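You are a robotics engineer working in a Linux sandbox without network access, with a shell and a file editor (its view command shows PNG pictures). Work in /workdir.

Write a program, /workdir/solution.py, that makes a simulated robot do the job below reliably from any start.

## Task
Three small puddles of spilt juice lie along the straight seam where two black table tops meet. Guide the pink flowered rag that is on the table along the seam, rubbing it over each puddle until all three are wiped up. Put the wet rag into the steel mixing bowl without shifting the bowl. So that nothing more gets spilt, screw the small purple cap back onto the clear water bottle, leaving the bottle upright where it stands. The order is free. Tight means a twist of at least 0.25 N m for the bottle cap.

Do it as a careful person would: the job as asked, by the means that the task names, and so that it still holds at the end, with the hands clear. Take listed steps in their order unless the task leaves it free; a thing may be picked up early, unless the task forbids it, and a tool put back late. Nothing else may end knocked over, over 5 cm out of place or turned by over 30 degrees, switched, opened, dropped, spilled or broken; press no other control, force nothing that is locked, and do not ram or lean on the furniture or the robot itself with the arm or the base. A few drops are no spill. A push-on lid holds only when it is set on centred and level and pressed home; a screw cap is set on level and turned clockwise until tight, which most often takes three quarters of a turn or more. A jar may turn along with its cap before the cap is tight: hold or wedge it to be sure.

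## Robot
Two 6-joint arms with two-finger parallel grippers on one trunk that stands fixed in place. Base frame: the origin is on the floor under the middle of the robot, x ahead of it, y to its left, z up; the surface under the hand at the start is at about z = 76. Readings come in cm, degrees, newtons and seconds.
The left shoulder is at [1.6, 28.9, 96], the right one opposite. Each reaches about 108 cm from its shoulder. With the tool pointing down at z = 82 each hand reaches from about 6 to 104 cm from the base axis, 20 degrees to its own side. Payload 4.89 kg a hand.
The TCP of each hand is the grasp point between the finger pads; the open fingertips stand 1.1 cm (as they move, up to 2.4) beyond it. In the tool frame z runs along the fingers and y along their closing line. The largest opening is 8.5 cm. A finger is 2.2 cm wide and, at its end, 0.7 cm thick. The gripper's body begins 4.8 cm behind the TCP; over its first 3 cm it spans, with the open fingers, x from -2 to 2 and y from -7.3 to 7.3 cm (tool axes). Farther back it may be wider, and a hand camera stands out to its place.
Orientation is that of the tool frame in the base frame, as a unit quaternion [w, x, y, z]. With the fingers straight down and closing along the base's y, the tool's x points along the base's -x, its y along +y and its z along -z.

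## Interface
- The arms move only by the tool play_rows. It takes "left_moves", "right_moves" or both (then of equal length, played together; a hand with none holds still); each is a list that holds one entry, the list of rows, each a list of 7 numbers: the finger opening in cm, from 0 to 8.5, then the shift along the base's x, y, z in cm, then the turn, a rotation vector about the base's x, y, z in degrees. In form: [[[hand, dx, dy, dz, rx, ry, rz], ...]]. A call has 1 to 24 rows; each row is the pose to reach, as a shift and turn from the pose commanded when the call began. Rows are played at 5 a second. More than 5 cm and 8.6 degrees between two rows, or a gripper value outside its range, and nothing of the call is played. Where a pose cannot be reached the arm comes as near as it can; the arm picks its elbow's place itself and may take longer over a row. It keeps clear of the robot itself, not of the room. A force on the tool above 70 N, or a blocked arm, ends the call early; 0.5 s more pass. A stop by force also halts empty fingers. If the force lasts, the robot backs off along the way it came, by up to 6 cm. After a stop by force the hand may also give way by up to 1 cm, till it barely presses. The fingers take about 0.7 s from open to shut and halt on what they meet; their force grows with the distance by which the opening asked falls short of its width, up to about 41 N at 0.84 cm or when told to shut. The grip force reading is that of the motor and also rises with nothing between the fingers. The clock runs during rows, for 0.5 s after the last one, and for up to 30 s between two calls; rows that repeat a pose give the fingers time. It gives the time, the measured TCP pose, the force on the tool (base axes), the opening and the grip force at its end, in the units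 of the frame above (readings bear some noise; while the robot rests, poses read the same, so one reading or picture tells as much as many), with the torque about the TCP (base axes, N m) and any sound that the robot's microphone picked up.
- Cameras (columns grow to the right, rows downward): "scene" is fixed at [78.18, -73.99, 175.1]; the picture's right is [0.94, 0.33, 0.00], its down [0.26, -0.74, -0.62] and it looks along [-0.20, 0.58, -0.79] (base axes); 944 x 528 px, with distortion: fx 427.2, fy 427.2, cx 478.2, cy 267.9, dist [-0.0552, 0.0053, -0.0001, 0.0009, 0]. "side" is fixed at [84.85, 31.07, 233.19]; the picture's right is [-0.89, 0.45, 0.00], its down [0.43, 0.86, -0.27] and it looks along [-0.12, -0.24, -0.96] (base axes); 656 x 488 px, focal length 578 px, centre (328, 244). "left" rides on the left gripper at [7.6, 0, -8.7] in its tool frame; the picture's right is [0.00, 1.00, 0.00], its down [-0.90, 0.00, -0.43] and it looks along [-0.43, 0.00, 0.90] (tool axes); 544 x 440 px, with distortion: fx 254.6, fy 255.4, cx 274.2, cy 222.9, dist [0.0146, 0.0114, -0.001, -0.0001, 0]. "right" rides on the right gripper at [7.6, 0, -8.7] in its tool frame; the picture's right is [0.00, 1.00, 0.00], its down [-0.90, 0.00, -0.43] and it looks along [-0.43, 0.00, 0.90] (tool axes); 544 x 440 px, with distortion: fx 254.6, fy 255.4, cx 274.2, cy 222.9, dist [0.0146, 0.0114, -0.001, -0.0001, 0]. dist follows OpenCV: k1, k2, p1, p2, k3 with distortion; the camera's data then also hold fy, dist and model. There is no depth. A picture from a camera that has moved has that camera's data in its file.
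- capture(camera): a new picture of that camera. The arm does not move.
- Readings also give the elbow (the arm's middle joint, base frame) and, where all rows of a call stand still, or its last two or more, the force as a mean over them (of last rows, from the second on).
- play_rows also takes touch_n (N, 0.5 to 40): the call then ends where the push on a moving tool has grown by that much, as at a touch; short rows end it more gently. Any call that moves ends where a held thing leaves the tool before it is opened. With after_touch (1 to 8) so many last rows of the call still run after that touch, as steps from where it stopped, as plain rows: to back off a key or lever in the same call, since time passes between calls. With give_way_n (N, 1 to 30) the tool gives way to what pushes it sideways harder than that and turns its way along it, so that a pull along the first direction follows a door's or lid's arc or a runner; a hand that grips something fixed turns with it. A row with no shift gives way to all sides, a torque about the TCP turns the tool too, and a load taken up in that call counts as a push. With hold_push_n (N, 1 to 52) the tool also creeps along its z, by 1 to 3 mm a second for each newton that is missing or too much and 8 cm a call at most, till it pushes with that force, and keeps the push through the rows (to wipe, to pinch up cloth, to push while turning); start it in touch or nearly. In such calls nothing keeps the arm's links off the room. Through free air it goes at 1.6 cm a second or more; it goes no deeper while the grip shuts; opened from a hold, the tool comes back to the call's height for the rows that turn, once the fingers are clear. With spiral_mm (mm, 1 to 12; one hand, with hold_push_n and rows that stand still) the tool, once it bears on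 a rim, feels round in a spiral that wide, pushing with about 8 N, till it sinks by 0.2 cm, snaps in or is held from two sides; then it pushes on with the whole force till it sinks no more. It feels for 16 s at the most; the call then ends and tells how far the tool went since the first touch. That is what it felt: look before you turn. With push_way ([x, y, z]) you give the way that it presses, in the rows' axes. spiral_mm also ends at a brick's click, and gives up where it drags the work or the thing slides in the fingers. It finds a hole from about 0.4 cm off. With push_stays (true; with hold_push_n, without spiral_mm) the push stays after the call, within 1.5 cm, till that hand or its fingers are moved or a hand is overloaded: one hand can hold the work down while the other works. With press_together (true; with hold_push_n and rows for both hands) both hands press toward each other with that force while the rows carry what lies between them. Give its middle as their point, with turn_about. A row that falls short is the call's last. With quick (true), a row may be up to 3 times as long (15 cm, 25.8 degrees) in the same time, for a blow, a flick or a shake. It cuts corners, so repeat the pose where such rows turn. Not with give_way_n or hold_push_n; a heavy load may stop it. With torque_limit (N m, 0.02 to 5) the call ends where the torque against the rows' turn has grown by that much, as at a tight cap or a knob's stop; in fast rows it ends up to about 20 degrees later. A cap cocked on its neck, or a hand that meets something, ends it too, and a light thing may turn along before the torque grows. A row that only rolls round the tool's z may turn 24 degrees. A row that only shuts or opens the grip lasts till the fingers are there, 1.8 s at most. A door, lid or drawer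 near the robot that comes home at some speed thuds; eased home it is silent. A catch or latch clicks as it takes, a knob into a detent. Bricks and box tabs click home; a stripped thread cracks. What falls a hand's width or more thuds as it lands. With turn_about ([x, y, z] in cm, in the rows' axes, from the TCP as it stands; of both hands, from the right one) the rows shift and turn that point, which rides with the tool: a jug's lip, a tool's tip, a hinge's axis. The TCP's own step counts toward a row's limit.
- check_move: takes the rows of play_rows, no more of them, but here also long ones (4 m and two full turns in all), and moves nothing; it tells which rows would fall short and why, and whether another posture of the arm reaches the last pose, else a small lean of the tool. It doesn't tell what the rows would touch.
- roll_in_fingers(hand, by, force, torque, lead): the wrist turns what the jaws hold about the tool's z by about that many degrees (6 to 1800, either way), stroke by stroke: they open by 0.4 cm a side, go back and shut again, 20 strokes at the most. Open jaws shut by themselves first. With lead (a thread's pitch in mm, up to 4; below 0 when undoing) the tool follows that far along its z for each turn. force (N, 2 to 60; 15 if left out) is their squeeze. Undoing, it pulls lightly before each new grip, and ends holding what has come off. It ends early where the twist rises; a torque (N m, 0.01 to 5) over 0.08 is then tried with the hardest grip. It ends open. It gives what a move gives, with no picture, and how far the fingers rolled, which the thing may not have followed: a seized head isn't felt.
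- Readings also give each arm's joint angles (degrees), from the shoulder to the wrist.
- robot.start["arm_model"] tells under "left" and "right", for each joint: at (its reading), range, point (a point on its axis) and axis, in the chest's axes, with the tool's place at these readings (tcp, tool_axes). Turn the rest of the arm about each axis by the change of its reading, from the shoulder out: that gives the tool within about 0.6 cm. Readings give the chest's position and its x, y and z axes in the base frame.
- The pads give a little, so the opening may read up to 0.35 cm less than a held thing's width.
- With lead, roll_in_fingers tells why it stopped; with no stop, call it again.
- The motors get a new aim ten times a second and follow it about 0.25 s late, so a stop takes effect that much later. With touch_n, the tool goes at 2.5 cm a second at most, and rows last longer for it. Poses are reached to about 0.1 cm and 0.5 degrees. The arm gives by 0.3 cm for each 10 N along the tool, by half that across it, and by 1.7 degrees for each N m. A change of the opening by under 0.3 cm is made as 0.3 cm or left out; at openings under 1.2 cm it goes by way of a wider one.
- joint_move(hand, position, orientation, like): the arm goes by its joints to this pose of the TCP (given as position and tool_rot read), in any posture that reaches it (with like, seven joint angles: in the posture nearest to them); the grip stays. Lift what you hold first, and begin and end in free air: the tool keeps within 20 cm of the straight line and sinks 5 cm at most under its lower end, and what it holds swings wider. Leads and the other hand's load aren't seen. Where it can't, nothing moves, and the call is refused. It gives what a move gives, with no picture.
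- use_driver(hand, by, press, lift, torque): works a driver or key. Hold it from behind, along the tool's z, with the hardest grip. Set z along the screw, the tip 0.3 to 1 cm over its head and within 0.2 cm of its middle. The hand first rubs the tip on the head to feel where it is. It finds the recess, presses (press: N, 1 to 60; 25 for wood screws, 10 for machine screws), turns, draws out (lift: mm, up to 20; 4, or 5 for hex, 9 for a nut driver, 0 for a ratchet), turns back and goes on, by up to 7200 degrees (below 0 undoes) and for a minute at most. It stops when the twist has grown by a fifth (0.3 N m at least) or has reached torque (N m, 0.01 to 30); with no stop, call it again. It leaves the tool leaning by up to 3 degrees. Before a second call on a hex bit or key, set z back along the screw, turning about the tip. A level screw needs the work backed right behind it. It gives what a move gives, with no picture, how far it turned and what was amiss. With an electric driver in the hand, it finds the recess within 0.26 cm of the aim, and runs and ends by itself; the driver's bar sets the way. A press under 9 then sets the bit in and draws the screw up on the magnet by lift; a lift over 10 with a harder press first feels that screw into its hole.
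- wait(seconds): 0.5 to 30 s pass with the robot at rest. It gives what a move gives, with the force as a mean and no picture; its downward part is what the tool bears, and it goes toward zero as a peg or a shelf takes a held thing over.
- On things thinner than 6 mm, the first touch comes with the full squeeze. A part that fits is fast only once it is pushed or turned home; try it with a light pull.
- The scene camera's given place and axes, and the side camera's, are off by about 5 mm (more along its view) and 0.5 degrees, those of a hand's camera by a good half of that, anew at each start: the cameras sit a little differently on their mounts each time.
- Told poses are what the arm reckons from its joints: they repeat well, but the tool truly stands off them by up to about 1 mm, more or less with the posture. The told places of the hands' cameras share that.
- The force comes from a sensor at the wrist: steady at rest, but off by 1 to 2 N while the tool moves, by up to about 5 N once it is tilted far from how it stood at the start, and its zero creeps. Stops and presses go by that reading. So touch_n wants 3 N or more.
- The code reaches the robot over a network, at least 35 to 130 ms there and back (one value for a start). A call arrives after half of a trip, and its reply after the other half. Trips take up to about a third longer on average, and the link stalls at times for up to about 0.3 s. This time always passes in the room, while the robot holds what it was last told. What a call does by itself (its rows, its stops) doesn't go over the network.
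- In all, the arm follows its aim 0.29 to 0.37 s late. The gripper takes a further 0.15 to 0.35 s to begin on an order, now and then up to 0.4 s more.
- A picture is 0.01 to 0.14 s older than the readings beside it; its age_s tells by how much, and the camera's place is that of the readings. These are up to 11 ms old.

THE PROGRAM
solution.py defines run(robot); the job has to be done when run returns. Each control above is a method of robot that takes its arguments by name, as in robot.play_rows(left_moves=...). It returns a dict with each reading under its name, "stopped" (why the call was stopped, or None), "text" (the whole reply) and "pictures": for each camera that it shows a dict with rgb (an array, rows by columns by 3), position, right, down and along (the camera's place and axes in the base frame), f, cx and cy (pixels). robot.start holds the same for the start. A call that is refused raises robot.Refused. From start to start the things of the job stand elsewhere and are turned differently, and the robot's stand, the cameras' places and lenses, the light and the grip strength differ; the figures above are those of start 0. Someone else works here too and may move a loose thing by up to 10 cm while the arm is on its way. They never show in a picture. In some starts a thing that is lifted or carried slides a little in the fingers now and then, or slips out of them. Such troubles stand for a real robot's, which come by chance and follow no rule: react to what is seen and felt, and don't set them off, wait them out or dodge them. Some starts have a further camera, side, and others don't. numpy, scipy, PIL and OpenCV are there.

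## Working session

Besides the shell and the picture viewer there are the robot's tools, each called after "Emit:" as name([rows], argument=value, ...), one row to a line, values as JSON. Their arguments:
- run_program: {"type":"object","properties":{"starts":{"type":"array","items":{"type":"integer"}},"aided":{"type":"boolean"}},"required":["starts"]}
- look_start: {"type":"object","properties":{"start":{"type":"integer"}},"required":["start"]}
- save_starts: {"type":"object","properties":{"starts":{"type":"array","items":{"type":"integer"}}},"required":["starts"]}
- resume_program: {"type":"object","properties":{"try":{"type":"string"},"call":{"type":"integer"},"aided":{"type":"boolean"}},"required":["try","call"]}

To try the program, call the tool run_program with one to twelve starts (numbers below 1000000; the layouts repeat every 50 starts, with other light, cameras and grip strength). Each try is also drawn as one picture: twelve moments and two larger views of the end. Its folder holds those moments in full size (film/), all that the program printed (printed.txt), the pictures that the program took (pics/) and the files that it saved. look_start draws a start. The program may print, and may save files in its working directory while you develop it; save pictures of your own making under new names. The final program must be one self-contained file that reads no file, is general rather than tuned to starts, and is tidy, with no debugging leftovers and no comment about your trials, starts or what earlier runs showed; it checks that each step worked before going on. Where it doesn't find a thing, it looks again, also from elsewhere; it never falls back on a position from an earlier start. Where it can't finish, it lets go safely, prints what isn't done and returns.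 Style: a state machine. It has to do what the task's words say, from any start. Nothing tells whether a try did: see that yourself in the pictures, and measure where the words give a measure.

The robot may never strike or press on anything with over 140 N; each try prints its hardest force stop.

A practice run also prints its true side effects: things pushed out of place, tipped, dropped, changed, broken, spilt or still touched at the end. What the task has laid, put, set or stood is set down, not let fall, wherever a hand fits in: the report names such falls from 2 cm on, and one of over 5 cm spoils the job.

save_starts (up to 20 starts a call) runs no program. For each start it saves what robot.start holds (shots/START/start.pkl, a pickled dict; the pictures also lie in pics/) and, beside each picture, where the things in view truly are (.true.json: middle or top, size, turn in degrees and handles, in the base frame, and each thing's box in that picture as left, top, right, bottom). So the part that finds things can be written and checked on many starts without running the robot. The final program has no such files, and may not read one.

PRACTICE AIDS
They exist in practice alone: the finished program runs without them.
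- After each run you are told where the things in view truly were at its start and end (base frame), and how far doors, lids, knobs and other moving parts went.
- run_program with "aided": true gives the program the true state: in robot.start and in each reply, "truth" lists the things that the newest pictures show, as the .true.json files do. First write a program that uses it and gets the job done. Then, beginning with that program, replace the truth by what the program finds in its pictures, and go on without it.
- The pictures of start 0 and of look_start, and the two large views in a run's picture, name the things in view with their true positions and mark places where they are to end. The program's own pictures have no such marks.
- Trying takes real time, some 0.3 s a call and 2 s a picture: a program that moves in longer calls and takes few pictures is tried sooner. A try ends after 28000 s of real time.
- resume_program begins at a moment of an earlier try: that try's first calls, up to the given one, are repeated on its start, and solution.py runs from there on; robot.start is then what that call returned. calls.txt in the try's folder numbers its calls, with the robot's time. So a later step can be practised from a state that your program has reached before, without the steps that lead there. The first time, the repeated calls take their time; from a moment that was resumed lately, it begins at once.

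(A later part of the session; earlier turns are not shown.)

```bash
cd /workdir; ls; ls dev dev/src; wc -l dev/src/*; cut -c1-260 runs/013_start8/log.txt | head -80
```

```text
dev
pics
runs
shots
solution.py
start0
dev:
a.png
b.png
build.sh
common.py
e1.py
e2.py
e3.py
e4.py
e5.py
e6.py
explib.py
kin.py
sheet_left.png
sheet_right.png
sheet_scene.png
sheet_side.png
src
st.py
t1.py
t2.py
t3.py
t4.py
v1.py
v2.py
v3.py
x_caponly.py
x_model.py
x_t.py

dev/src:
a_head.py
b_vision.py
c_fit.py
d_arm.py
e_job.py
z_debug.py
   56 dev/src/a_head.py
  234 dev/src/b_vision.py
   78 dev/src/c_fit.py
  171 dev/src/d_arm.py
  464 dev/src/e_job.py
   34 dev/src/z_debug.py
 1037 total
[1] 171.3 l 4x[0.0, 0.0, 0.0, 0.0, 0.0, 0.0, 0.0]  -> [92.22, 45.95, 102.93] yaw 129.6 lean [0.3, 0.0] F [0.3, -0.7, -0.5] T [0.1, 0.06, 0.01] w 0.0 g 23.6 
[2] 172.3 l 1x[0.0, -0.04, 0.0, -0.08, -0.01, 0.26, 0.41]  -> [92.21, 45.95, 102.87] yaw 129.9 lean [0.3, 0.0] F [0.1, -1.2, -0.1] T [0.19, 0.03, 0.0] w 0.0 g 24.3 
[3] 174.2 l 11x[0.0, 0.0, 0.0, -1.5, 0.0, 0.0, 0.0] {'touch_n': 3} -> [92.19, 45.97, 102.38] yaw 129.9 lean [0.3, 0.0] F [-0.2, -0.8, 0.5] T [0.12, -0.04, 0.01] w 0.0 g 19.8 STOP stopped in row 7 (left hand): the force on the tool changed by as much as was ask
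[4] 176.5 l 8x[0.0, 0.0, 0.0, 0.0, 0.0, 0.0, 0.0] {'hold_push_n': 20} -> [92.14, 45.97, 102.32] yaw 129.9 lean [0.6, 0.2] F [1.7, -0.1, 19.5] T [0.06, 0.08, 0.02] w 0.0 g 20.1 
[5] 177.9 l 3x[0.0, 0.02, -0.03, 0.0, -0.22, 0.61, 0.0] {'hold_push_n': 20, 'turn_about': [0, 0, -2.3]} -> [92.17, 45.95, 102.32] yaw 129.9 lean [0.2, -0.1] F [0.3, -0.5, 20.0] T [0.16, -0.01, 0.01] w 0.0 g 20.0 
[6] 180.2 l 8x[0.0, 0.0, 0.0, 0.0, 0.0, 0.0, 0.0] {'hold_push_n': 34} -> [92.13, 45.97, 102.29] yaw 129.9 lean [0.7, 0.2] F [0.4, -1.4, 34.2] T [0.25, -0.02, 0.02] w 0.0 g 19.8 
[7] 181.5 l 3x[0.0, 0.02, -0.03, 0.0, -0.17, 0.71, 0.0] {'hold_push_n': 34, 'turn_about': [0, 0, -2.3]} -> [92.14, 45.9, 102.28] yaw 129.9 lean [-0.0, -0.1] F [0.8, -0.6, 33.7] T [0.22, -0.07, 0.02] w 0.0 g 20.0 
[8] 182.9 l 3x[0.0, 0.0, 0.0, 0.0, 0.0, 0.0, -5.0] {'hold_push_n': 34} -> [92.16, 45.92, 102.3] yaw 125.2 lean [-0.4, 0.1] F [1.3, -0.4, 33.0] T [0.08, 0.01, 0.19] w 0.0 g 20.0 
[9] 184.2 l 3x[0.0, 0.0, 0.0, 0.0, 0.0, 0.0, -5.0] {'hold_push_n': 34} -> [92.16, 45.95, 102.3] yaw 120.5 lean [-0.2, -0.1] F [1.3, -1.3, 33.7] T [0.11, -0.01, 0.21] w 0.0 g 19.7 
[10] 186.0 l 3x[0.0, 0.0, 0.0, 0.0, 0.0, 0.0, -5.0] {'hold_push_n': 34} -> [92.16, 45.9, 102.3] yaw 115.3 lean [-0.3, 0.2] F [2.1, -0.9, 33.9] T [0.06, 0.01, 0.16] w 0.0 g 20.1 
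[11] 187.3 l 3x[0.0, 0.0, 0.0, 0.0, 0.0, 0.0, -5.0] {'hold_push_n': 34} -> [92.17, 45.89, 102.3] yaw 110.4 lean [-0.3, 0.2] F [1.6, -1.6, 33.9] T [0.09, -0.02, 0.18] w 0.0 g 19.9 
[12] 188.6 l 3x[0.0, 0.0, 0.0, 0.0, 0.0, 0.0, -5.0] {'hold_push_n': 34} -> [92.17, 45.88, 102.3] yaw 105.1 lean [-0.2, 0.3] F [1.3, -1.8, 32.2] T [-0.03, -0.04, 0.15] w 0.0 g 20.2 
[13] capture left ('spare flower', [96.3, -37.1, 76.7], None, None) ('steel mixing', [64.7, 0.1, 82.2], 142.0, 0) ('water bottle', [92.1, 45.8, 87.8], 29.0, 0) ('bottle cap', [92.1, 45.8, 99.1], -110.0, 0)
[14] 190.7 l 6x[0.0, 0.0, 0.0, 0.0, 0.39, -1.32, -0.0] {'hold_push_n': 3, 'turn_about': [0, 0, -2.3]} -> [92.23, 45.9, 102.37] yaw 105.0 lean [-0.2, 0.6] F [-0.2, -1.2, 4.0] T [0.03, -0.03, 0.02] w 0.0 g 19.8 
[15] 191.8 l 2x[0.0, -0.05, 0.05, 0.48, -0.62, -0.25, 0.05]  -> [92.19, 45.94, 102.61] yaw 105.0 lean [0.1, 0.3] F [0.0, -1.3, 0.0] T [0.19, 0.0, 0.01] w 0.0 g 24.0 
[16] 192.8 l 1x[0.0, -0.01, 0.01, 0.24, -0.34, 0.12, 0.05]  -> [92.2, 45.94, 102.89] yaw 105.0 lean [0.2, -0.3] F [-0.4, -1.4, 0.2] T [0.19, -0.05, 0.01] w 0.0 g 24.5 
[17] capture left ('spare flower', [96.3, -37.1, 76.7], None, None) ('steel mixing', [64.7, 0.1, 82.2], 142.0, 0) ('water bottle', [92.2, 45.8, 87.8], 29.0, 0) ('bottle cap', [92.2, 45.8, 99.2], -110.0, 0)
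[18] 194.4 l 4x[0.0, 0.0, 0.0, 0.0, 0.0, 0.0, 0.0]  -> [92.19, 45.93, 102.88] yaw 105.0 lean [0.2, -0.3] F [-0.3, -1.2, 0.3] T [0.17, -0.04, 0.02] w 0.0 g 24.0 
[19] 196.0 l 4x[0.0, -0.01, 0.02, -0.03, 0.25, 0.27, 25.05]  -> [92.19, 45.97, 102.79] yaw 130.2 lean [-0.2, -0.2] F [0.0, -1.0, 0.0] T [0.16, 0.01, -0.01] w 0.0 g 24.3 
[20] 198.0 l 11x[0.0, 0.0, 0.0, -1.5, 0.0, 0.0, 0.0] {'touch_n': 3} -> [92.16, 45.97, 102.37] yaw 130.1 lean [-0.0, -0.1] F [0.3, -0.9, 0.6] T [0.14, 0.02, 0.01] w 0.0 g 19.9 STOP stopped in row 7 (left hand): the force on the tool changed by as much as was as
[21] 200.3 l 8x[0.0, 0.0, 0.0, 0.0, 0.0, 0.0, 0.0] {'hold_push_n': 20} -> [92.1, 46.0, 102.34] yaw 130.1 lean [0.6, -0.0] F [0.7, -1.6, 20.5] T [0.19, 0.05, 0.01] w 0.0 g 20.3 
[22] 201.6 l 3x[0.0, 0.06, -0.05, 0.0, 0.03, 0.62, 0.0] {'hold_push_n': 20, 'turn_about': [0, 0, -2.3]} -> [92.17, 45.92, 102.31] yaw 130.1 lean [-0.2, 0.1] F [0.3, -0.6, 20.0] T [0.17, -0.02, 0.0] w 0.0 g 19.7 
[23] 204.0 l 8x[0.0, 0.0, 0.0, 0.0, 0.0, 0.0, 0.0] {'hold_push_n': 42} -> [92.14, 45.91, 102.28] yaw 130.1 lean [0.5, 0.3] F [0.5, 0.4, 41.6] T [0.11, 0.03, 0.01] w 0.0 g 20.0 
[24] 205.3 l 3x[0.0, 0.02, 0.03, 0.0, -0.27, 0.5, 0.0] {'hold_push_n': 42, 'turn_about': [0, 0, -2.3]} -> [92.17, 45.93, 102.28] yaw 130.1 lean [0.2, 0.2] F [0.0, 0.2, 43.3] T [0.08, 0.0, -0.01] w 0.0 g 20.0 
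[25] 206.6 l 3x[0.0, 0.0, 0.0, 0.0, 0.0, 0.0, -5.0] {'hold_push_n': 42} -> [92.16, 45.96, 102.28] yaw 125.9 lean [0.1, 0.1] F [1.1, -0.1, 42.6] T [-0.01, 0.02, 0.26] w 0.0 g 19.4 
[26] 207.9 l 3x[0.0, 0.0, 0.0, 0.0, 0.0, 0.0, -5.0] {'hold_push_n': 42} -> [92.19, 45.94, 102.28] yaw 120.7 lean [-0.2, 0.1] F [0.7, 0.1, 42.7] T [0.03, -0.05, 0.25] w 0.0 g 19.8 
[27] 209.3 l 3x[0.0, 0.0, 0.0, 0.0, 0.0, 0.0, -5.0] {'hold_push_n': 42} -> [92.19, 45.97, 102.28] yaw 115.6 lean [0.1, 0.1] F [1.3, -0.7, 42.0] T [0.09, -0.01, 0.27] w 0.0 g 20.2 
[28] 210.6 l 3x[0.0, 0.0, 0.0, 0.0, 0.0, 0.0, -5.0] {'hold_push_n': 42} -> [92.19, 45.94, 102.28] yaw 110.6 lean [0.2, 0.4] F [1.2, -0.2, 42.3] T [0.0, -0.1, 0.28] w 0.0 g 20.0 
[29] 211.9 l 3x[0.0, 0.0, 0.0, 0.0, 0.0, 0.0, -5.0] {'hold_push_n': 42} -> [92.22, 45.95, 102.28] yaw 105.7 lean [0.4, 0.4] F [1.9, -1.7, 42.0] T [0.13, -0.03, 0.24] w 0.0 g 19.8 
[30] capture left ('spare flower', [96.3, -37.1, 76.7], None, None) ('steel mixing', [64.7, 0.1, 82.2], 142.0, 0) ('water bottle', [92.1, 45.7, 87.8], 23.0, 0) ('bottle cap', [92.0, 45.7, 99.1], -117.0, 0)
[31] 213.9 l 6x[0.0, 0.0, 0.0, 0.0, 0.24, -1.12, -0.0] {'hold_push_n': 3, 'turn_about': [0, 0, -2.3]} -> [92.26, 45.9, 102.37] yaw 105.2 lean [-0.2, 0.6] F [0.5, -1.0, 3.1] T [0.09, 0.01, 0.01] w 0.0 g 20.1 
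[32] 215.1 l 2x[0.0, -0.08, 0.05, 0.48, -0.55, -0.15, -0.21]  -> [92.2, 45.99, 102.66] yaw 104.7 lean [-0.1, -0.1] F [0.8, -1.3, -0.5] T [0.19, 0.12, 0.0] w 0.0 g 23.8 
[33] 216.0 l 1x[0.0, -0.02, -0.04, 0.19, 0.09, -0.07, 0.3]  -> [92.16, 45.98, 102.87] yaw 105.2 lean [-0.1, -0.1] F [-0.7, -0.7, 0.1] T [0.09, -0.09, 0.01] w 0.0 g 24.0 
[34] capture left ('spare flower', [96.3, -37.1, 76.7], None, None) ('steel mixing', [64.7, 0.1, 82.2], 142.0, 0) ('water bottle', [92.1, 45.7, 87.8], 23.0, 0) ('bottle cap', [92.1, 45.7, 99.2], -118.0, 0)
[35] 217.6 l 4x[0.0, 0.0, 0.0, 0.0, 0.0, 0.0, 0.0]  -> [92.16, 45.98, 102.88] yaw 105.2 lean [-0.1, -0.1] F [0.0, -0.7, 0.0] T [0.09, 0.01, 0.01] w 0.0 g 23.9 
[36] 219.2 l 4x[0.0, 0.02, -0.03, -0.03, 0.1, -0.05, 24.79]  -> [92.17, 45.94, 102.9] yaw 129.9 lean [0.2, 0.2] F [0.5, -0.9, -0.2] T [0.11, 0.07, 0.01] w 0.0 g 23.7 
[37] 221.1 l 11x[0.0, 0.0, 0.0, -1.5, 0.0, 0.0, 0.0] {'touch_n': 3} -> [92.2, 45.94, 102.37] yaw 129.9 lean [0.2, 0.2] F [-0.3, -0.9, 0.4] T [0.13, -0.01, 0.03] w 0.0 g 20.1 STOP stopped in row 7 (left hand): the force on the tool changed by as much as was ask
[38] 223.4 l 8x[0.0, 0.0, 0.0, 0.0, 0.0, 0.0, 0.0] {'hold_push_n': 20} -> [92.09, 45.92, 102.32] yaw 129.9 lean [0.7, 0.2] F [0.9, -0.1, 19.7] T [0.09, 0.03, 0.02] w 0.0 g 20.1 
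[39] 224.7 l 3x[0.0, 0.06, 0.02, 0.0, -0.17, 0.71, 0.0] {'hold_push_n': 20, 'turn_about': [0, 0, -2.3]} -> [92.22, 45.94, 102.32] yaw 129.9 lean [-0.1, 0.2] F [0.1, -0.4, 21.4] T [0.08, 0.06, 0.01] w 0.0 g 20.0 
[40] 227.1 l 8x[0.0, 0.0, 0.0, 0.0, 0.0, 0.0, 0.0] {'hold_push_n': 36} -> [92.18, 45.94, 102.29] yaw 129.9 lean [0.4, 0.3] F [-0.2, -0.2, 37.2] T [0.06, -0.04, 0.02] w 0.0 g 19.9 
[41] 228.4 l 3x[0.0, -0.02, -0.0, 0.0, -0.32, 0.4, 0.0] {'hold_push_n': 36, 'turn_about': [0, 0, -2.3]} -> [92.16, 46.0, 102.29] yaw 129.9 lean [0.1, -0.3] F [0.8, -0.9, 34.0] T [0.14, 0.09, 0.01] w 0.0 g 19.9 
[42] 230.7 l 8x[0.0, 0.0, 0.0, 0.0, 0.0, 0.0, 0.0] {'hold_push_n': 50} -> [92.16, 45.96, 102.27] yaw 129.9 lean [0.5, -0.1] F [0.8, -0.8, 50.0] T [0.27, 0.14, 0.0] w 0.0 g 20.1 
[43] 232.0 l 3x[0.0, 0.0, -0.01, 0.0, 0.09, 0.46, 0.0] {'hold_push_n': 50, 'turn_about': [0, 0, -2.3]} -> [92.14, 45.94, 102.29] yaw 129.8 lean [0.0, 0.1] F [0.8, -0.9, 50.0] T [0.19, 0.03, 0.0] w 0.0 g 20.0 
[44] 233.3 l 3x[0.0, 0.0, 0.0, 0.0, 0.0, 0.0, -5.0] {'hold_push_n': 50} -> [92.13, 45.98, 102.28] yaw 125.6 lean [0.2, -0.1] F [0.7, -0.7, 49.9] T [0.06, -0.05, 0.33] w 0.0 g 20.4 
[45] 234.7 l 3x[0.0, 0.0, 0.0, 0.0, 0.0, 0.0, -5.0] {'hold_push_n': 50} -> [92.16, 45.92, 102.29] yaw 120.5 lean [0.2, 0.1] F [0.9, -0.4, 49.7] T [0.11, -0.07, 0.31] w 0.0 g 20.4 
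[46] 236.0 l 3x[0.0, 0.0, 0.0, 0.0, 0.0, 0.0, -5.0] {'hold_push_n': 50} -> [92.15, 45.97, 102.29] yaw 115.4 lean [0.3, 0.2] F [1.7, -0.9, 49.2] T [0.02, -0.1, 0.29] w 0.0 g 20.4 
[47] 237.3 l 3x[0.0, 0.0, 0.0, 0.0, 0.0, 0.0, -5.0] {'hold_push_n': 50} -> [92.17, 45.91, 102.29] yaw 110.7 lean [0.1, 0.6] F [2.2, -0.6, 49.6] T [-0.03, -0.08, 0.26] w 0.0 g 19.9 
[48] 238.9 l 3x[0.0, 0.0, 0.0, 0.0, 0.0, 0.0, -5.0] {'hold_push_n': 50} -> [92.17, 45.94, 102.29] yaw 105.5 lean [0.3, 0.4] F [3.2, -1.2, 51.2] T [-0.06, -0.03, 0.22] w 0.0 g 20.0 
[49] capture left ('spare flower', [96.3, -37.1, 76.7], None, None) ('steel mixing', [64.7, 0.1, 82.2], 142.0, 0) ('water bottle', [92.0, 45.6, 87.8], 17.0, 0) ('bottle cap', [91.9, 45.7, 99.1], -126.0, 0)
[50] 240.9 l 6x[0.0, 0.0, 0.0, 0.0, 0.4, -1.58, -0.0] {'hold_push_n': 3, 'turn_about': [0, 0, -2.3]} -> [92.26, 45.9, 102.37] yaw 105.3 lean [0.2, 1.0] F [-0.5, -1.2, 2.5] T [0.08, -0.1, 0.0] w 0.0 g 19.8 
[51] 242.0 l 2x[0.0, -0.08, 0.05, 0.48, -1.01, 0.19, -0.27]  -> [92.22, 45.98, 102.66] yaw 104.7 lean [0.1, -0.2] F [0.7, -1.4, -0.9] T [0.19, 0.11, 0.01] w 0.0 g 24.0 
[52] 243.0 l 1x[0.0, -0.04, -0.03, 0.19, 0.23, 0.11, 0.3]  -> [92.16, 45.9, 102.8] yaw 105.1 lean [-0.2, 0.1] F [-0.4, -1.3, -0.8] T [0.2, -0.02, 0.0] w 0.0 g 24.0 
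[53] capture left ('spare flower', [96.3, -37.1, 76.7], None, None) ('steel mixing', [64.7, 0.1, 82.2], 142.0, 0) ('water bottle', [92.0, 45.6, 87.8], 16.0, 0) ('bottle cap', [92.0, 45.6, 99.2], -126.0, 0)
```

```bash
cd /workdir; cat dev/build.sh; cat dev/src/a_head.py dev/src/b_vision.py
```

```text
#!/bin/bash
# usage: build.sh clean | build.sh debug [extra.py]
cd /workdir/dev
if [ "$1" = clean ]; then cat src/[a-e]_*.py | grep -v '^ *DEBUG(' > ../solution.py
else cat src/[a-e]_*.py src/z_debug.py > ../solution.py
 [ -n "$2" ] && cat "$2" >> ../solution.py
 cat >> ../solution.py <<'F'
def run(robot):
    j = Job(_Spy(robot))
    if 'PREPARE' in globals(): PREPARE(j)
    j.run()
F
fi
python3 -c "import ast;ast.parse(open('../solution.py').read())" && wc -l ../solution.py
"""Wipe up three puddles with the rag, put the rag into the bowl and screw the cap onto the bottle.

Lengths are in cm, angles in degrees, forces in N and twists in N m, all in the robot's base frame.
"""
import collections
import enum
import itertools

import cv2
import numpy as np
from scipy.optimize import least_squares
from scipy.spatial.transform import Rotation

TABLE = 76.0
WORK_AREA = (25.0, 115.0, -85.0, 75.0)

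# Sizes of the things; heights are measured from the table.
CAP_RADIUS, CAP_HEIGHT = 1.52, 1.4
BOWL_RADIUS, BOWL_HEIGHT = 12.75, 12.4
BUCKET_RADIUS, BUCKET_HEIGHT = 14.3, 27.0
BOTTLE_RADIUS, BOTTLE_HEIGHT = 3.1, 23.5
BAND_FOOT, LABEL_FOOT, LABEL_TOP = 7.8, 9.5, 14.7


def unit(vector):
    return np.asarray(vector, float) / np.linalg.norm(vector)


def at(xy, z):
    return np.array([xy[0], xy[1], z], float)


def heading(degrees):
    """Level unit vectors with the given bearings."""
    angle = np.radians(degrees)
    return np.stack([np.cos(angle), np.sin(angle), np.zeros_like(angle)], -1)


def around(xy, half):
    return xy[0] - half, xy[0] + half, xy[1] - half, xy[1] + half


def grid(area, cell, z):
    xs, ys = np.meshgrid(np.arange(area[0], area[1], cell), np.arange(area[2], area[3], cell))
    return np.dstack([xs, ys, np.full_like(xs, z)])


def disc(radius):
    size = 2 * int(round(radius)) + 1
    return cv2.getStructuringElement(cv2.MORPH_ELLIPSE, (size, size))


class Stuck(Exception):
    """A part of the job can't be finished."""


# ---------------------------------------------------------------- seeing

class View:
    """A picture with its camera. Its tones (purple, warm, light) are relative to the table top's."""

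    def __init__(self, picture):
        self.origin = np.array(picture["position"], float)
        self.axes = np.array([picture[key] for key in ("right", "down", "along")], float)
        self.focal = np.array([picture["f"], picture.get("fy", picture["f"])], float)
        self.centre = np.array([picture["cx"], picture["cy"]], float)
        self.lens = np.zeros(5) if picture.get("dist") is None else np.array(picture["dist"], float)
        self.rgb = cv2.GaussianBlur(picture["rgb"].astype(np.float32), (0, 0), 0.6)
        red, green, blue = cv2.split(np.log(self.rgb + 8))
        self.tones = np.dstack([(red + blue) / 2 - green, red - blue, (red + green + blue) / 3])
        top = self.sample(grid((40, 100, -70, 50), 1.0, TABLE)).reshape(-1, 3)
        top = top[(abs(top[:, 0]) < 0.1) & (abs(top[:, 1]) < 0.3) & (abs(top[:, 2] - 4.4) < 0.55)]
        self.tones -= np.median(top, 0) if len(top) > 100 else np.float32([0, 0, 4.4])

    def project(self, points):
        local = (np.asarray(points, float) - self.origin) @ self.axes.T
        depth = np.maximum(local[..., 2], 1e-6)
        x, y = local[..., 0] / depth, local[..., 1] / depth
        r2 = np.minimum(x * x + y * y, 3.0)
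        k1, k2, p1, p2, k3 = self.lens
        gain = 1 + r2 * (k1 + r2 * (k2 + r2 * k3))
        bent = np.stack([x * gain + 2 * p1 * x * y + p2 * (r2 + 2 * x * x),
                         y * gain + 2 * p2 * x * y + p1 * (r2 + 2 * y * y)], -1)
        return np.where((r2 < 3.0)[..., None], bent * self.focal + self.centre, -1000.0)

    def pixels(self, places, image=None):
        """The tones (or another image's values) at a 2-D array of pixel places; NaN off the picture."""
        image = self.tones if image is None else image
        return cv2.remap(image, places.astype(np.float32), None, cv2.INTER_LINEAR,
                         borderMode=cv2.BORDER_CONSTANT, borderValue=(np.nan,) * 4)

    def sample(self, points):
        return self.pixels(self.project(points))

    def sharpness(self, xy):
        """Pixels per cm at a place on the table."""
        return self.focal[0] / np.linalg.norm(at(xy, TABLE) - self.origin)


def is_juice(tones):
    purple, warm, light = np.moveaxis(tones, -1, 0)
    return (warm > 0.4) & (purple > -0.2) & (purple < 0.04) & (light > 0.05)


def is_purple(tones):
    purple, warm, _ = np.moveaxis(tones, -1, 0)
    return (purple > 0.17) & (warm > -0.5) & (warm < 0.25)


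def is_pink(tones):
    purple, warm, light = np.moveaxis(tones, -1, 0)
    return (purple > 0.07) & (purple < 0.55) & (warm > -0.05) & (warm < 0.85) & (light > 0.15)


def is_red(tones):
    return (tones[..., 0] > 0.55) & (tones[..., 1] > 1.0)


def patches(mask, points):
    """Yield each connected patch of a mask over a grid as (its cells, middle, area, length / width)."""
    cell = points[0, 1, 0] - points[0, 0, 0]
    count, labels, stats, _ = cv2.connectedComponentsWithStats(mask.astype(np.uint8))
    for label in range(1, count):
        area = stats[label, cv2.CC_STAT_AREA] * cell ** 2
        if area > 2.0:
            cells = labels == label
            xy = points[cells][:, :2]
            narrow, long = np.linalg.eigvalsh(np.cov(xy.T)) + cell ** 2 / 12
            yield cells, xy.mean(0), area, np.sqrt(long / narrow)


def agree(sightings, within):
    """Merge (place, weight) sightings that lie close together; the best supported come first."""
    groups = []
    for place, weight in sorted(sightings, key=lambda sighting: -sighting[1]):
        near = [group for group in groups if np.linalg.norm(group[0][0] - place) < within]
        if near:
            near[0].append((place, weight))
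        else:
            groups.append([(place, weight)])
    merged = [(np.average([p for p, _ in group], 0, [w ** 2 for _, w in group]), sum(w for _, w in group))
              for group in groups]
    return sorted(merged, key=lambda sighting: -sighting[1])


def find_puddles(views):
    """The middles of three juice-coloured patches in a row, the nearest first, or None."""
    points = grid(WORK_AREA, 0.33, TABLE)
    sightings = []
    for view in views:
        tones = view.sample(points)
        juice = is_juice(tones)
        glint = (tones[..., 2] > 0.6) & (abs(tones[..., 0]) < 0.08)
        wet = cv2.morphologyEx((juice | glint).astype(np.uint8), cv2.MORPH_OPEN, disc(2))
        for cells, middle, area, stretch in patches(wet, points):
            if 5 < area < 45 and stretch < 2 and juice[cells].mean() > 0.15:
                sightings.append((middle, juice[cells].mean() * min(view.sharpness(middle), 6)))
    best, most = None, 0
    for trio in itertools.combinations(agree(sightings, 3.0)[:8], 3):
        row = np.array([place for place, _ in trio])
        _, spread, ways = np.linalg.svd(row - row.mean(0))
        row = row[np.argsort(row @ ways[0] * np.sign(ways[0, 0]))]
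        gaps = np.linalg.norm(np.diff(row, axis=0), axis=1)
        support = sum(weight for _, weight in trio)
        if spread[1] < 1.5 and 4 < gaps.min() and gaps.max() < 22 and support > most:
            best, most = row, support
    return best


def rag_patches(view):
    """Yield the pink patches that may be the rag as (middle, area, points, their distance from the hem)."""
    points = grid(WORK_AREA, 0.5, TABLE + 1.5)
    tones = view.sample(points)
    cloth = cv2.morphologyEx(is_pink(tones).astype(np.uint8), cv2.MORPH_CLOSE, disc(3))
    cloth = cv2.morphologyEx(cloth, cv2.MORPH_OPEN, disc(3))
    for cells, middle, area, stretch in patches(cloth, points):
        purple, warm, _ = tones[cells].T
        violet, salmon = np.mean((purple > 0.22) & (warm < 0.35)), np.mean((purple < 0.22) & (warm > 0.25))
        if 35 < area < 700 and stretch < 3.5 and violet > 0.1 and salmon > 0.05:
            outline = cv2.findContours(cells.astype(np.uint8), cv2.RETR_EXTERNAL, cv2.CHAIN_APPROX_SIMPLE)[0]
            solid = cv2.fillPoly(np.zeros(cells.shape, np.uint8), outline, 1)
            inset = cv2.distanceTransform(solid, cv2.DIST_L2, 5) * 0.5
            yield middle, area, points[solid > 0], inset[solid > 0]


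def find_rag(views):
    """The middle of the rag, or None."""
    found = agree([(middle, np.sqrt(area)) for view in views for middle, area, _, _ in rag_patches(view)], 9.0)
    return found[0][0] if found else None


def best_cell(scores, points):
    row, column = np.unravel_index(np.argmax(scores), scores.shape)
    return points[row, column, :2], scores[row, column]


def ring_kernel(inner, outer, cell):
    reach = np.arange(-int(outer / cell) - 1, int(outer / cell) + 2) * cell
    radius = np.hypot(*np.meshgrid(reach, reach))
    kernel = ((radius >= inner) & (radius <= outer)).astype(np.float32)
    return kernel / kernel.sum()


def find_bowl(views):
    """The middle of the bowl, from its rim, a thin bright circle, or None."""
    cell = 0.4
    points = grid(WORK_AREA, cell, TABLE + BOWL_HEIGHT)
    shares = []
    for view in views:
        tones = view.sample(points)
        steel = (abs(tones[..., 0]) < 0.15) & (abs(tones[..., 1]) < 0.45)
        ridge = cv2.morphologyEx(np.nan_to_num(tones[..., 2], nan=5.0), cv2.MORPH_TOPHAT, disc(3))
        line = cv2.dilate((np.clip(ridge / 0.25, 0, 1) * steel).astype(np.float32), disc(1))
        on, inside, outside = (cv2.filter2D(line, -1, ring_kernel(radius - 0.3, radius + 0.3, cell),
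                                            borderType=cv2.BORDER_CONSTANT)
                               for radius in BOWL_RADIUS + np.array([0, -2.0, 2.0]))
        shares.append(on - (inside + outside) / 2)
    place, _ = best_cell(sum(cv2.GaussianBlur(share, (0, 0), 2) for share in shares), points)
    near = np.linalg.norm(points[..., :2] - place, axis=-1) < 2.5
    sightings = [best_cell(share * near, points) for share in shares]
    sightings = [(xy, share * view.sharpness(xy)) for (xy, share), view in zip(sightings, views) if share > 0.3]
    return agree(sightings, 5.0)[0][0] if sightings else None


def find_bucket(views):
    """The middle of the big red bucket, from the edge of its lid, or None."""
    points = grid(WORK_AREA, 0.5, TABLE + BUCKET_HEIGHT - 0.7)
    score = 0
    for view in views:
        tones = view.sample(points)
        red = is_red(tones).astype(np.float32)
        other = np.isfinite(tones[..., 0]).astype(np.float32) - red
        lid, edge, beyond = (cv2.filter2D(image, -1, ring_kernel(inner, outer, 0.5), borderType=cv2.BORDER_CONSTANT)
                             for image, inner, outer in ((red - 3 * other, 0, BUCKET_RADIUS),
                                                         (red, BUCKET_RADIUS - 2, BUCKET_RADIUS),
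                                                         (red, BUCKET_RADIUS, BUCKET_RADIUS + 2)))
        score = score + np.maximum(edge - beyond + 0.3 * lid, 0)
    place, best = best_cell(score, points)
    return place if best > 0.5 else None


def cap_sightings(view):
    """Yield each small, round, lone purple patch on the table as (place, weight)."""
    points = grid(WORK_AREA, 0.25, TABLE + 0.6 * CAP_HEIGHT)
    tones = view.sample(points)
    coloured = tones[..., 0] > 0.12
    for cells, middle, area, stretch in patches(is_purple(tones), points):
        if 3.5 < area < 17 and stretch < 2:
            beside = abs(np.linalg.norm(points[..., :2] - middle, axis=-1) - 3.7) < 0.7
            if coloured[beside].mean() < 0.2 and np.median(tones[cells, 2]) > -0.7:
                yield middle, min(view.sharpness(middle), 8) / stretch


def find_cap(views):
    """The place of the cap on the table, or None."""
    found = agree([sighting for view in views for sighting in cap_sightings(view)], 3.0)
    return found[0][0] if found else None


def label_scores(view, points):
    """How much a bottle standing at each point would match: a purple band below a cream label."""
    towards = np.degrees(np.arctan2(view.origin[1] - points[..., 1], view.origin[0] - points[..., 0]))

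    def share(test, heights):
        hits = []
        for height, side in itertools.product(heights, (-40, 0, 40)):
            hits.append(test(view.sample(points + BOTTLE_RADIUS * heading(towards + side) + [0, 0, height])))
        return np.mean(hits, 0)

    def cream(tones):
        purple, warm, light = np.moveaxis(tones, -1, 0)
        return (abs(purple) < 0.12) & (warm > 0.1) & (warm < 0.65) & (light > 0.1)

    band = share(lambda t: np.clip(np.nan_to_num(t[..., 0]) / 0.2, 0, 1) * (t[..., 1] < 0.45), [BAND_FOOT + 0.7])
    label = share(cream, np.linspace(LABEL_FOOT + 1, LABEL_TOP - 0.8, 4))
    clear = share(lambda t: (abs(t[..., 0]) < 0.12) & (t[..., 1] < 0.25), [BAND_FOOT - 2.5, BAND_FOOT - 5])
    return band * label * clear


def find_bottle(views, area=WORK_AREA):
    """The place where the bottle stands, or None."""
    points = grid(area, 0.5, TABLE)
    scores = [label_scores(view, points).astype(np.float32) for view in views]
    place, _ = best_cell(sum(cv2.GaussianBlur(cv2.dilate(score, disc(2)), (0, 0), 1.5) for score in scores), points)
    near = np.linalg.norm(points[..., :2] - place, axis=-1) < 3.0
    sightings = [best_cell(cv2.GaussianBlur(score, (0, 0), 0.7) * near, points) for score in scores]
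    sightings = [(xy, score * view.sharpness(xy)) for (xy, score), view in zip(sightings, views) if score > 0.2]
    return agree(sightings, 6.0)[0][0] if sightings else None
```

```bash
cd /workdir; cat dev/src/c_fit.py dev/src/d_arm.py
```

```text
def label_outline(view, xy, radius):
    """Pixel places and outward normals along the label's two flanks and the near part of its top edge."""
    to_camera = view.origin[:2] - xy
    towards = np.degrees(np.arctan2(to_camera[1], to_camera[0]))
    graze = np.degrees(np.arccos(min(radius / np.linalg.norm(to_camera), 0.9)))
    up = np.array([0, 0, 1.0])
    flank = np.linspace(LABEL_FOOT + 0.7, LABEL_TOP - 2.0, 10)
    heights = np.r_[flank, flank, np.full(40, LABEL_TOP)]
    radial = heading(towards + graze * np.r_[-np.ones(10), np.ones(10), np.linspace(-0.7, 0.7, 40)])
    on_top = (heights == LABEL_TOP)[:, None]
    along, outward = np.where(on_top, np.cross(up, radial), up), np.where(on_top, up, radial)
    points = at(xy, TABLE) + radius * radial + np.outer(heights, up)
    places = view.project(points)
    normals = (view.project(points + 0.01 * along) - places)[:, ::-1] * [1, -1]
    normals *= np.sign(np.sum(normals * (view.project(points + 0.01 * outward) - places), 1))[:, None]
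    return places, normals / (np.linalg.norm(normals, axis=1, keepdims=True) + 1e-12)


def steepest_falls(view, image, places, normals, reach):
    """Where an image falls most steeply along each normal, within so many pixels of its place."""
    steps = np.arange(-reach - 0.5, reach + 0.51, 0.125)
    profiles = np.nan_to_num(view.pixels(places[:, None] + steps[:, None] * normals[:, None], image))
    falls = np.maximum(profiles[:, :-8] - profiles[:, 8:], 0)
    steps = steps[4:-4]
    weights = falls ** 2 * (abs(steps - steps[falls.argmax(1)][:, None]) <= 1.25) + 1e-9
    return places + normals * (weights @ steps / weights.sum(1))[:, None]


def fit_bottle(view, xy):
    """The bottle's axis from the edges of its label in a close view, or None where they don't fit."""
    creamy = view.rgb @ np.float32([1.0, 0.5, -1.0])
    change = np.zeros(3)

    def outline(trial):
        return label_outline(view, xy + trial[:2], BOTTLE_RADIUS + trial[2])

    for reach in (10.0, 5.0, 2.5, 2.0):
        places, normals = outline(change)
        edges = steepest_falls(view, creamy, places, normals, reach)
        fit = least_squares(lambda trial: np.sum((outline(trial)[0] - edges) * normals, 1), change,
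                            loss="soft_l1", f_scale=0.2, bounds=([-2, -2, -0.2], [2, 2, 0.2]))
        change = fit.x
    return xy + change[:2] if np.mean(abs(fit.fun) < 0.5) > 0.7 else None


def cap_in_hand(view, position, rotation):
    """The purple patch between the fingers as (column, row, size) in pixels, or None."""
    column, row = view.project(position + rotation[:, 2] * 1.7)
    count, _, stats, middles = cv2.connectedComponentsWithStats(is_purple(view.tones).astype(np.uint8))
    for label in np.argsort(-stats[:, cv2.CC_STAT_AREA]):
        area = stats[label, cv2.CC_STAT_AREA]
        if label and 1000 < area < 6000 and np.hypot(*(middles[label] - (column, row))) < 45:
            return np.r_[middles[label], np.sqrt(area)]
    return None


def bare_table(view, points):
    """Which points of a grid show nothing but table top."""
    tones = view.sample(points)
    light = np.nan_to_num(tones[..., 2]).astype(np.float32)
    even = abs(light - cv2.GaussianBlur(light, (0, 0), 4)) < 0.2
    return even & (abs(tones[..., 0]) < 0.08) & (abs(tones[..., 1]) < 0.25) & (abs(tones[..., 2]) < 0.6)


def juice_left(view, ends):
    """The area of juice in a strip along a line, or None where too much of the strip is hidden."""
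    way = unit(ends[1] - ends[0])
    along, across = np.meshgrid(np.arange(0, np.linalg.norm(ends[1] - ends[0]), 0.2), np.arange(-5, 5, 0.2))
    xy = ends[0] + along[..., None] * way + across[..., None] * [-way[1], way[0]]
    tones = view.sample(np.dstack([xy, np.full_like(along, TABLE)]))
    plain = abs(tones[..., 0]) < 0.15
    if plain.mean() < 0.9:
        return None
    warm, light = (tones[..., index] - np.median(tones[..., index][plain]) for index in (1, 2))
    wet = plain & ((warm > 0.2) | (light > 0.55))
    return cv2.morphologyEx(wet.astype(np.uint8), cv2.MORPH_OPEN, disc(3)).sum() * 0.2 ** 2


# ---------------------------------------------------------------- moving

def turn(vector):
    return Rotation.from_rotvec(vector, degrees=True).as_matrix()


def turn_between(start, end):
    return Rotation.from_matrix(end @ start.T).as_rotvec(degrees=True)


def pointing(yaw, lean=0.0):
    """The tool pointing down, turned by yaw, its fingers leaning away from the camera's side."""
    return turn([0, 0, yaw]) @ turn([0, -lean, 0]) @ np.diag([-1.0, 1.0, -1.0])


class Linkage:
    """An arm's geometry: which poses it reaches, and how near its links then come to things."""

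    # Balls (x, y, z, radius in the tool frame) that cover the fingers, the knuckles and the camera.
    HAND = np.array([[0, 3, 0, 1.5], [0, -3, 0, 1.5], [0, 5, -5.5, 2.1], [0, -5, -5.5, 2.1], [7.6, 0, -10, 3.2]])

    def __init__(self, start, side):
        model = start["arm_model"][side]
        chest, origin = np.array(start["chest axes"], float).T, np.array(start["chest position"], float)
        real = np.linalg.norm(model["axis"], axis=1) > 0.5
        self.home, self.limits = np.array(model["at"])[real], np.array(model["range"])[real]
        self.points = np.array(model["point"])[real] @ chest.T + origin
        self.axes = np.array([unit(chest @ axis) for axis in np.array(model["axis"])[real]])
        self.tcp, self.tool = chest @ model["tcp"] + origin, chest @ np.array(model["tool_axes"]).T
        self.base = self.points[0, :2]

    def chain(self, angles):
        rotation, shift, points, axes = np.eye(3), np.zeros(3), [], []
        for point, axis, step in zip(self.points, self.axes, turn(self.axes * (angles - self.home)[:, None])):
            points.append(rotation @ point + shift)
            axes.append(rotation @ axis)
            shift, rotation = shift + rotation @ (point - step @ point), rotation @ step
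        return rotation @ self.tcp + shift, rotation @ self.tool, np.array(points), np.array(axes)

    def joints(self, position, rotation):
        """The joints' places with the tool at a pose, or None where the arm would have to stretch out fully."""
        angles = self.home.astype(float)
        for _ in range(80):
            tcp, tool, points, axes = self.chain(angles)
            error = np.r_[position - tcp, 30 * np.radians(turn_between(tool, rotation))]
            if np.linalg.norm(error) < 0.01:
                return points if angles[2] > 9 else None
            slopes = np.r_[np.cross(axes, tcp - points).T, 30 * axes.T]
            step = np.degrees(np.linalg.solve(slopes.T @ slopes + 0.5 * np.eye(6), slopes.T @ error))
            angles = np.clip(angles + step * min(1, 20 / abs(step).max()), *self.limits.T)
        return None

    def clearance(self, position, rotation, obstacles):
        """The least gap to upright cylinders (place, radius, top); -inf for a pose out of reach."""
        joints = self.joints(position, rotation)
        if joints is None:
            return -np.inf
        _, shoulder, elbow, wrist, bend, _ = joints
        side, back = unit(bend - wrist), -rotation[:, 2]
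        links = [(shoulder, elbow + 13 * side, 5.0), (elbow + 2 * side, elbow + 14 * side, 5.5), (elbow, wrist, 3.8),
                 (wrist - 2 * side, bend, 4.0), (bend, position + 24 * back, 4.0),
                 (position + 26 * back, position + 10 * back, 4.0)]
        balls = np.vstack([np.c_[np.linspace(start, end, 20), np.full(20, radius)] for start, end, radius in links]
                          + [np.c_[position + self.HAND[:, :3] @ rotation.T, self.HAND[:, 3]]])
        least = np.inf
        for place, radius, top in obstacles:
            beside, above = np.linalg.norm(balls[:, :2] - place, axis=1) - radius, balls[:, 2] - top
            gaps = np.hypot(np.maximum(beside, 0), np.maximum(above, 0)) + np.minimum(np.maximum(beside, above), 0)
            least = min(least, np.min(gaps - balls[:, 3]))
        return least

    def within_reach(self, position, rotation):
        """The pose itself or, failing that, one that leans outward and at last lies nearer to the arm."""
        outward = at(unit(position[:2] - self.base), 0)
        for lean in (0, 1, 2, 4, 7, 10, 15, 20):
            leaning = turn(lean * np.cross(outward, [0, 0, 1])) @ rotation
            if self.joints(position, leaning) is not None:
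                return position, leaning
        for nearer in range(3, 60, 3):
            if self.joints(position - nearer * outward, leaning) is not None:
                return position - nearer * outward, leaning
        raise Stuck("a place is out of the arm's reach")


class Arm:
    """One arm's readings and moves. All arms share the newest reading."""

    def __init__(self, robot, side, reading):
        self.robot, self.side, self.reading = robot, side, reading
        self.linkage = Linkage(robot.start, side)
        self.opening = min(self.width, 8.5)

    def read(self, name):
        return np.array(self.reading[f"{self.side}_{name}"], float)

    @property
    def position(self):
        return self.read("position")

    @property
    def rotation(self):
        return Rotation.from_quat(np.roll(self.read("tool_rot"), -1)).as_matrix()

    @property
    def width(self):
        return float(self.read("width"))

    @property
    def twist(self):
        return self.read("ft_torque")[2]

    def play(self, shift=(0, 0, 0), rotate=(0, 0, 0), rows=1, **options):
        """Shift and turn the tool evenly over so many rows; True unless the move was stopped."""
        step = np.r_[shift, rotate] / rows
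        for done in range(0, rows, 24):
            moves = [[float(self.opening), *(step * row).tolist()] for row in range(1, min(24, rows - done) + 1)]
            self.reading.update(self.robot.play_rows(**{f"{self.side}_moves": [moves]}, **options))
            if self.reading["stopped"]:
                return False
        return True

    def move(self, position, rotation=None, step=4.5, **options):
        shift = position - self.position
        rotate = np.zeros(3) if rotation is None else turn_between(self.rotation, rotation)
        rows = int(max(np.linalg.norm(shift) / step, np.linalg.norm(rotate) / 8)) + 1
        return self.play(shift, rotate, rows, **options)

    def rise(self, height, step=4.5):
        return self.play((0, 0, height), rows=int(abs(height) / step) + 1)

    def grip(self, opening, **options):
        self.opening = opening
        self.play(rows=4, **options)

    def push(self, force, rows=5):
        self.play(rows=rows, hold_push_n=force)

    def feel(self, position, step):
        """Move gently toward a place; True if the tool met something on the way."""
        return not self.move(position, step=step, touch_n=3)

    def settle(self, position, rotation, within=0.04):
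        """Correct the pose, which small moves reach only in jerks, until it is within a tolerance."""
        for _ in range(7):
            tilted = np.linalg.norm(turn_between(self.rotation, rotation)) > 0.8
            miss = position - self.position
            if not tilted and np.linalg.norm(miss[:2]) < within and abs(miss[2]) < 0.12:
                break
            self.move(position, rotation if tilted else None)

    def travel(self, position, rotation, obstacles, step=4.5):
        """Go up, across and down to a pose, as low as the obstacles allow."""
        start = self.position, self.rotation
        goal = self.linkage.within_reach(position, rotation)
        routes = []
        for height in TABLE + np.array([27, 32, 38, 45]):
            first, last = (self.linkage.within_reach(at(place, height), tool) if place[2] < height - 1 else (place, tool)
                           for place, tool in (start, goal))
            swing = turn_between(first[1], last[1])
            gap = min(self.linkage.clearance(first[0] + part * (last[0] - first[0]), turn(part * swing) @ first[1],
                                             obstacles) for part in np.linspace(0.1, 0.9, 9))
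            routes.append((gap, [first, last, goal]))
            if gap > 2:
                break
        for place, tool in max(routes, key=lambda route: route[0])[1]:
            far = np.linalg.norm(place - self.position) > 0.3 or np.linalg.norm(turn_between(self.rotation, tool)) > 2
            if far and not self.move(place, tool, step):
                return False
        return True
```

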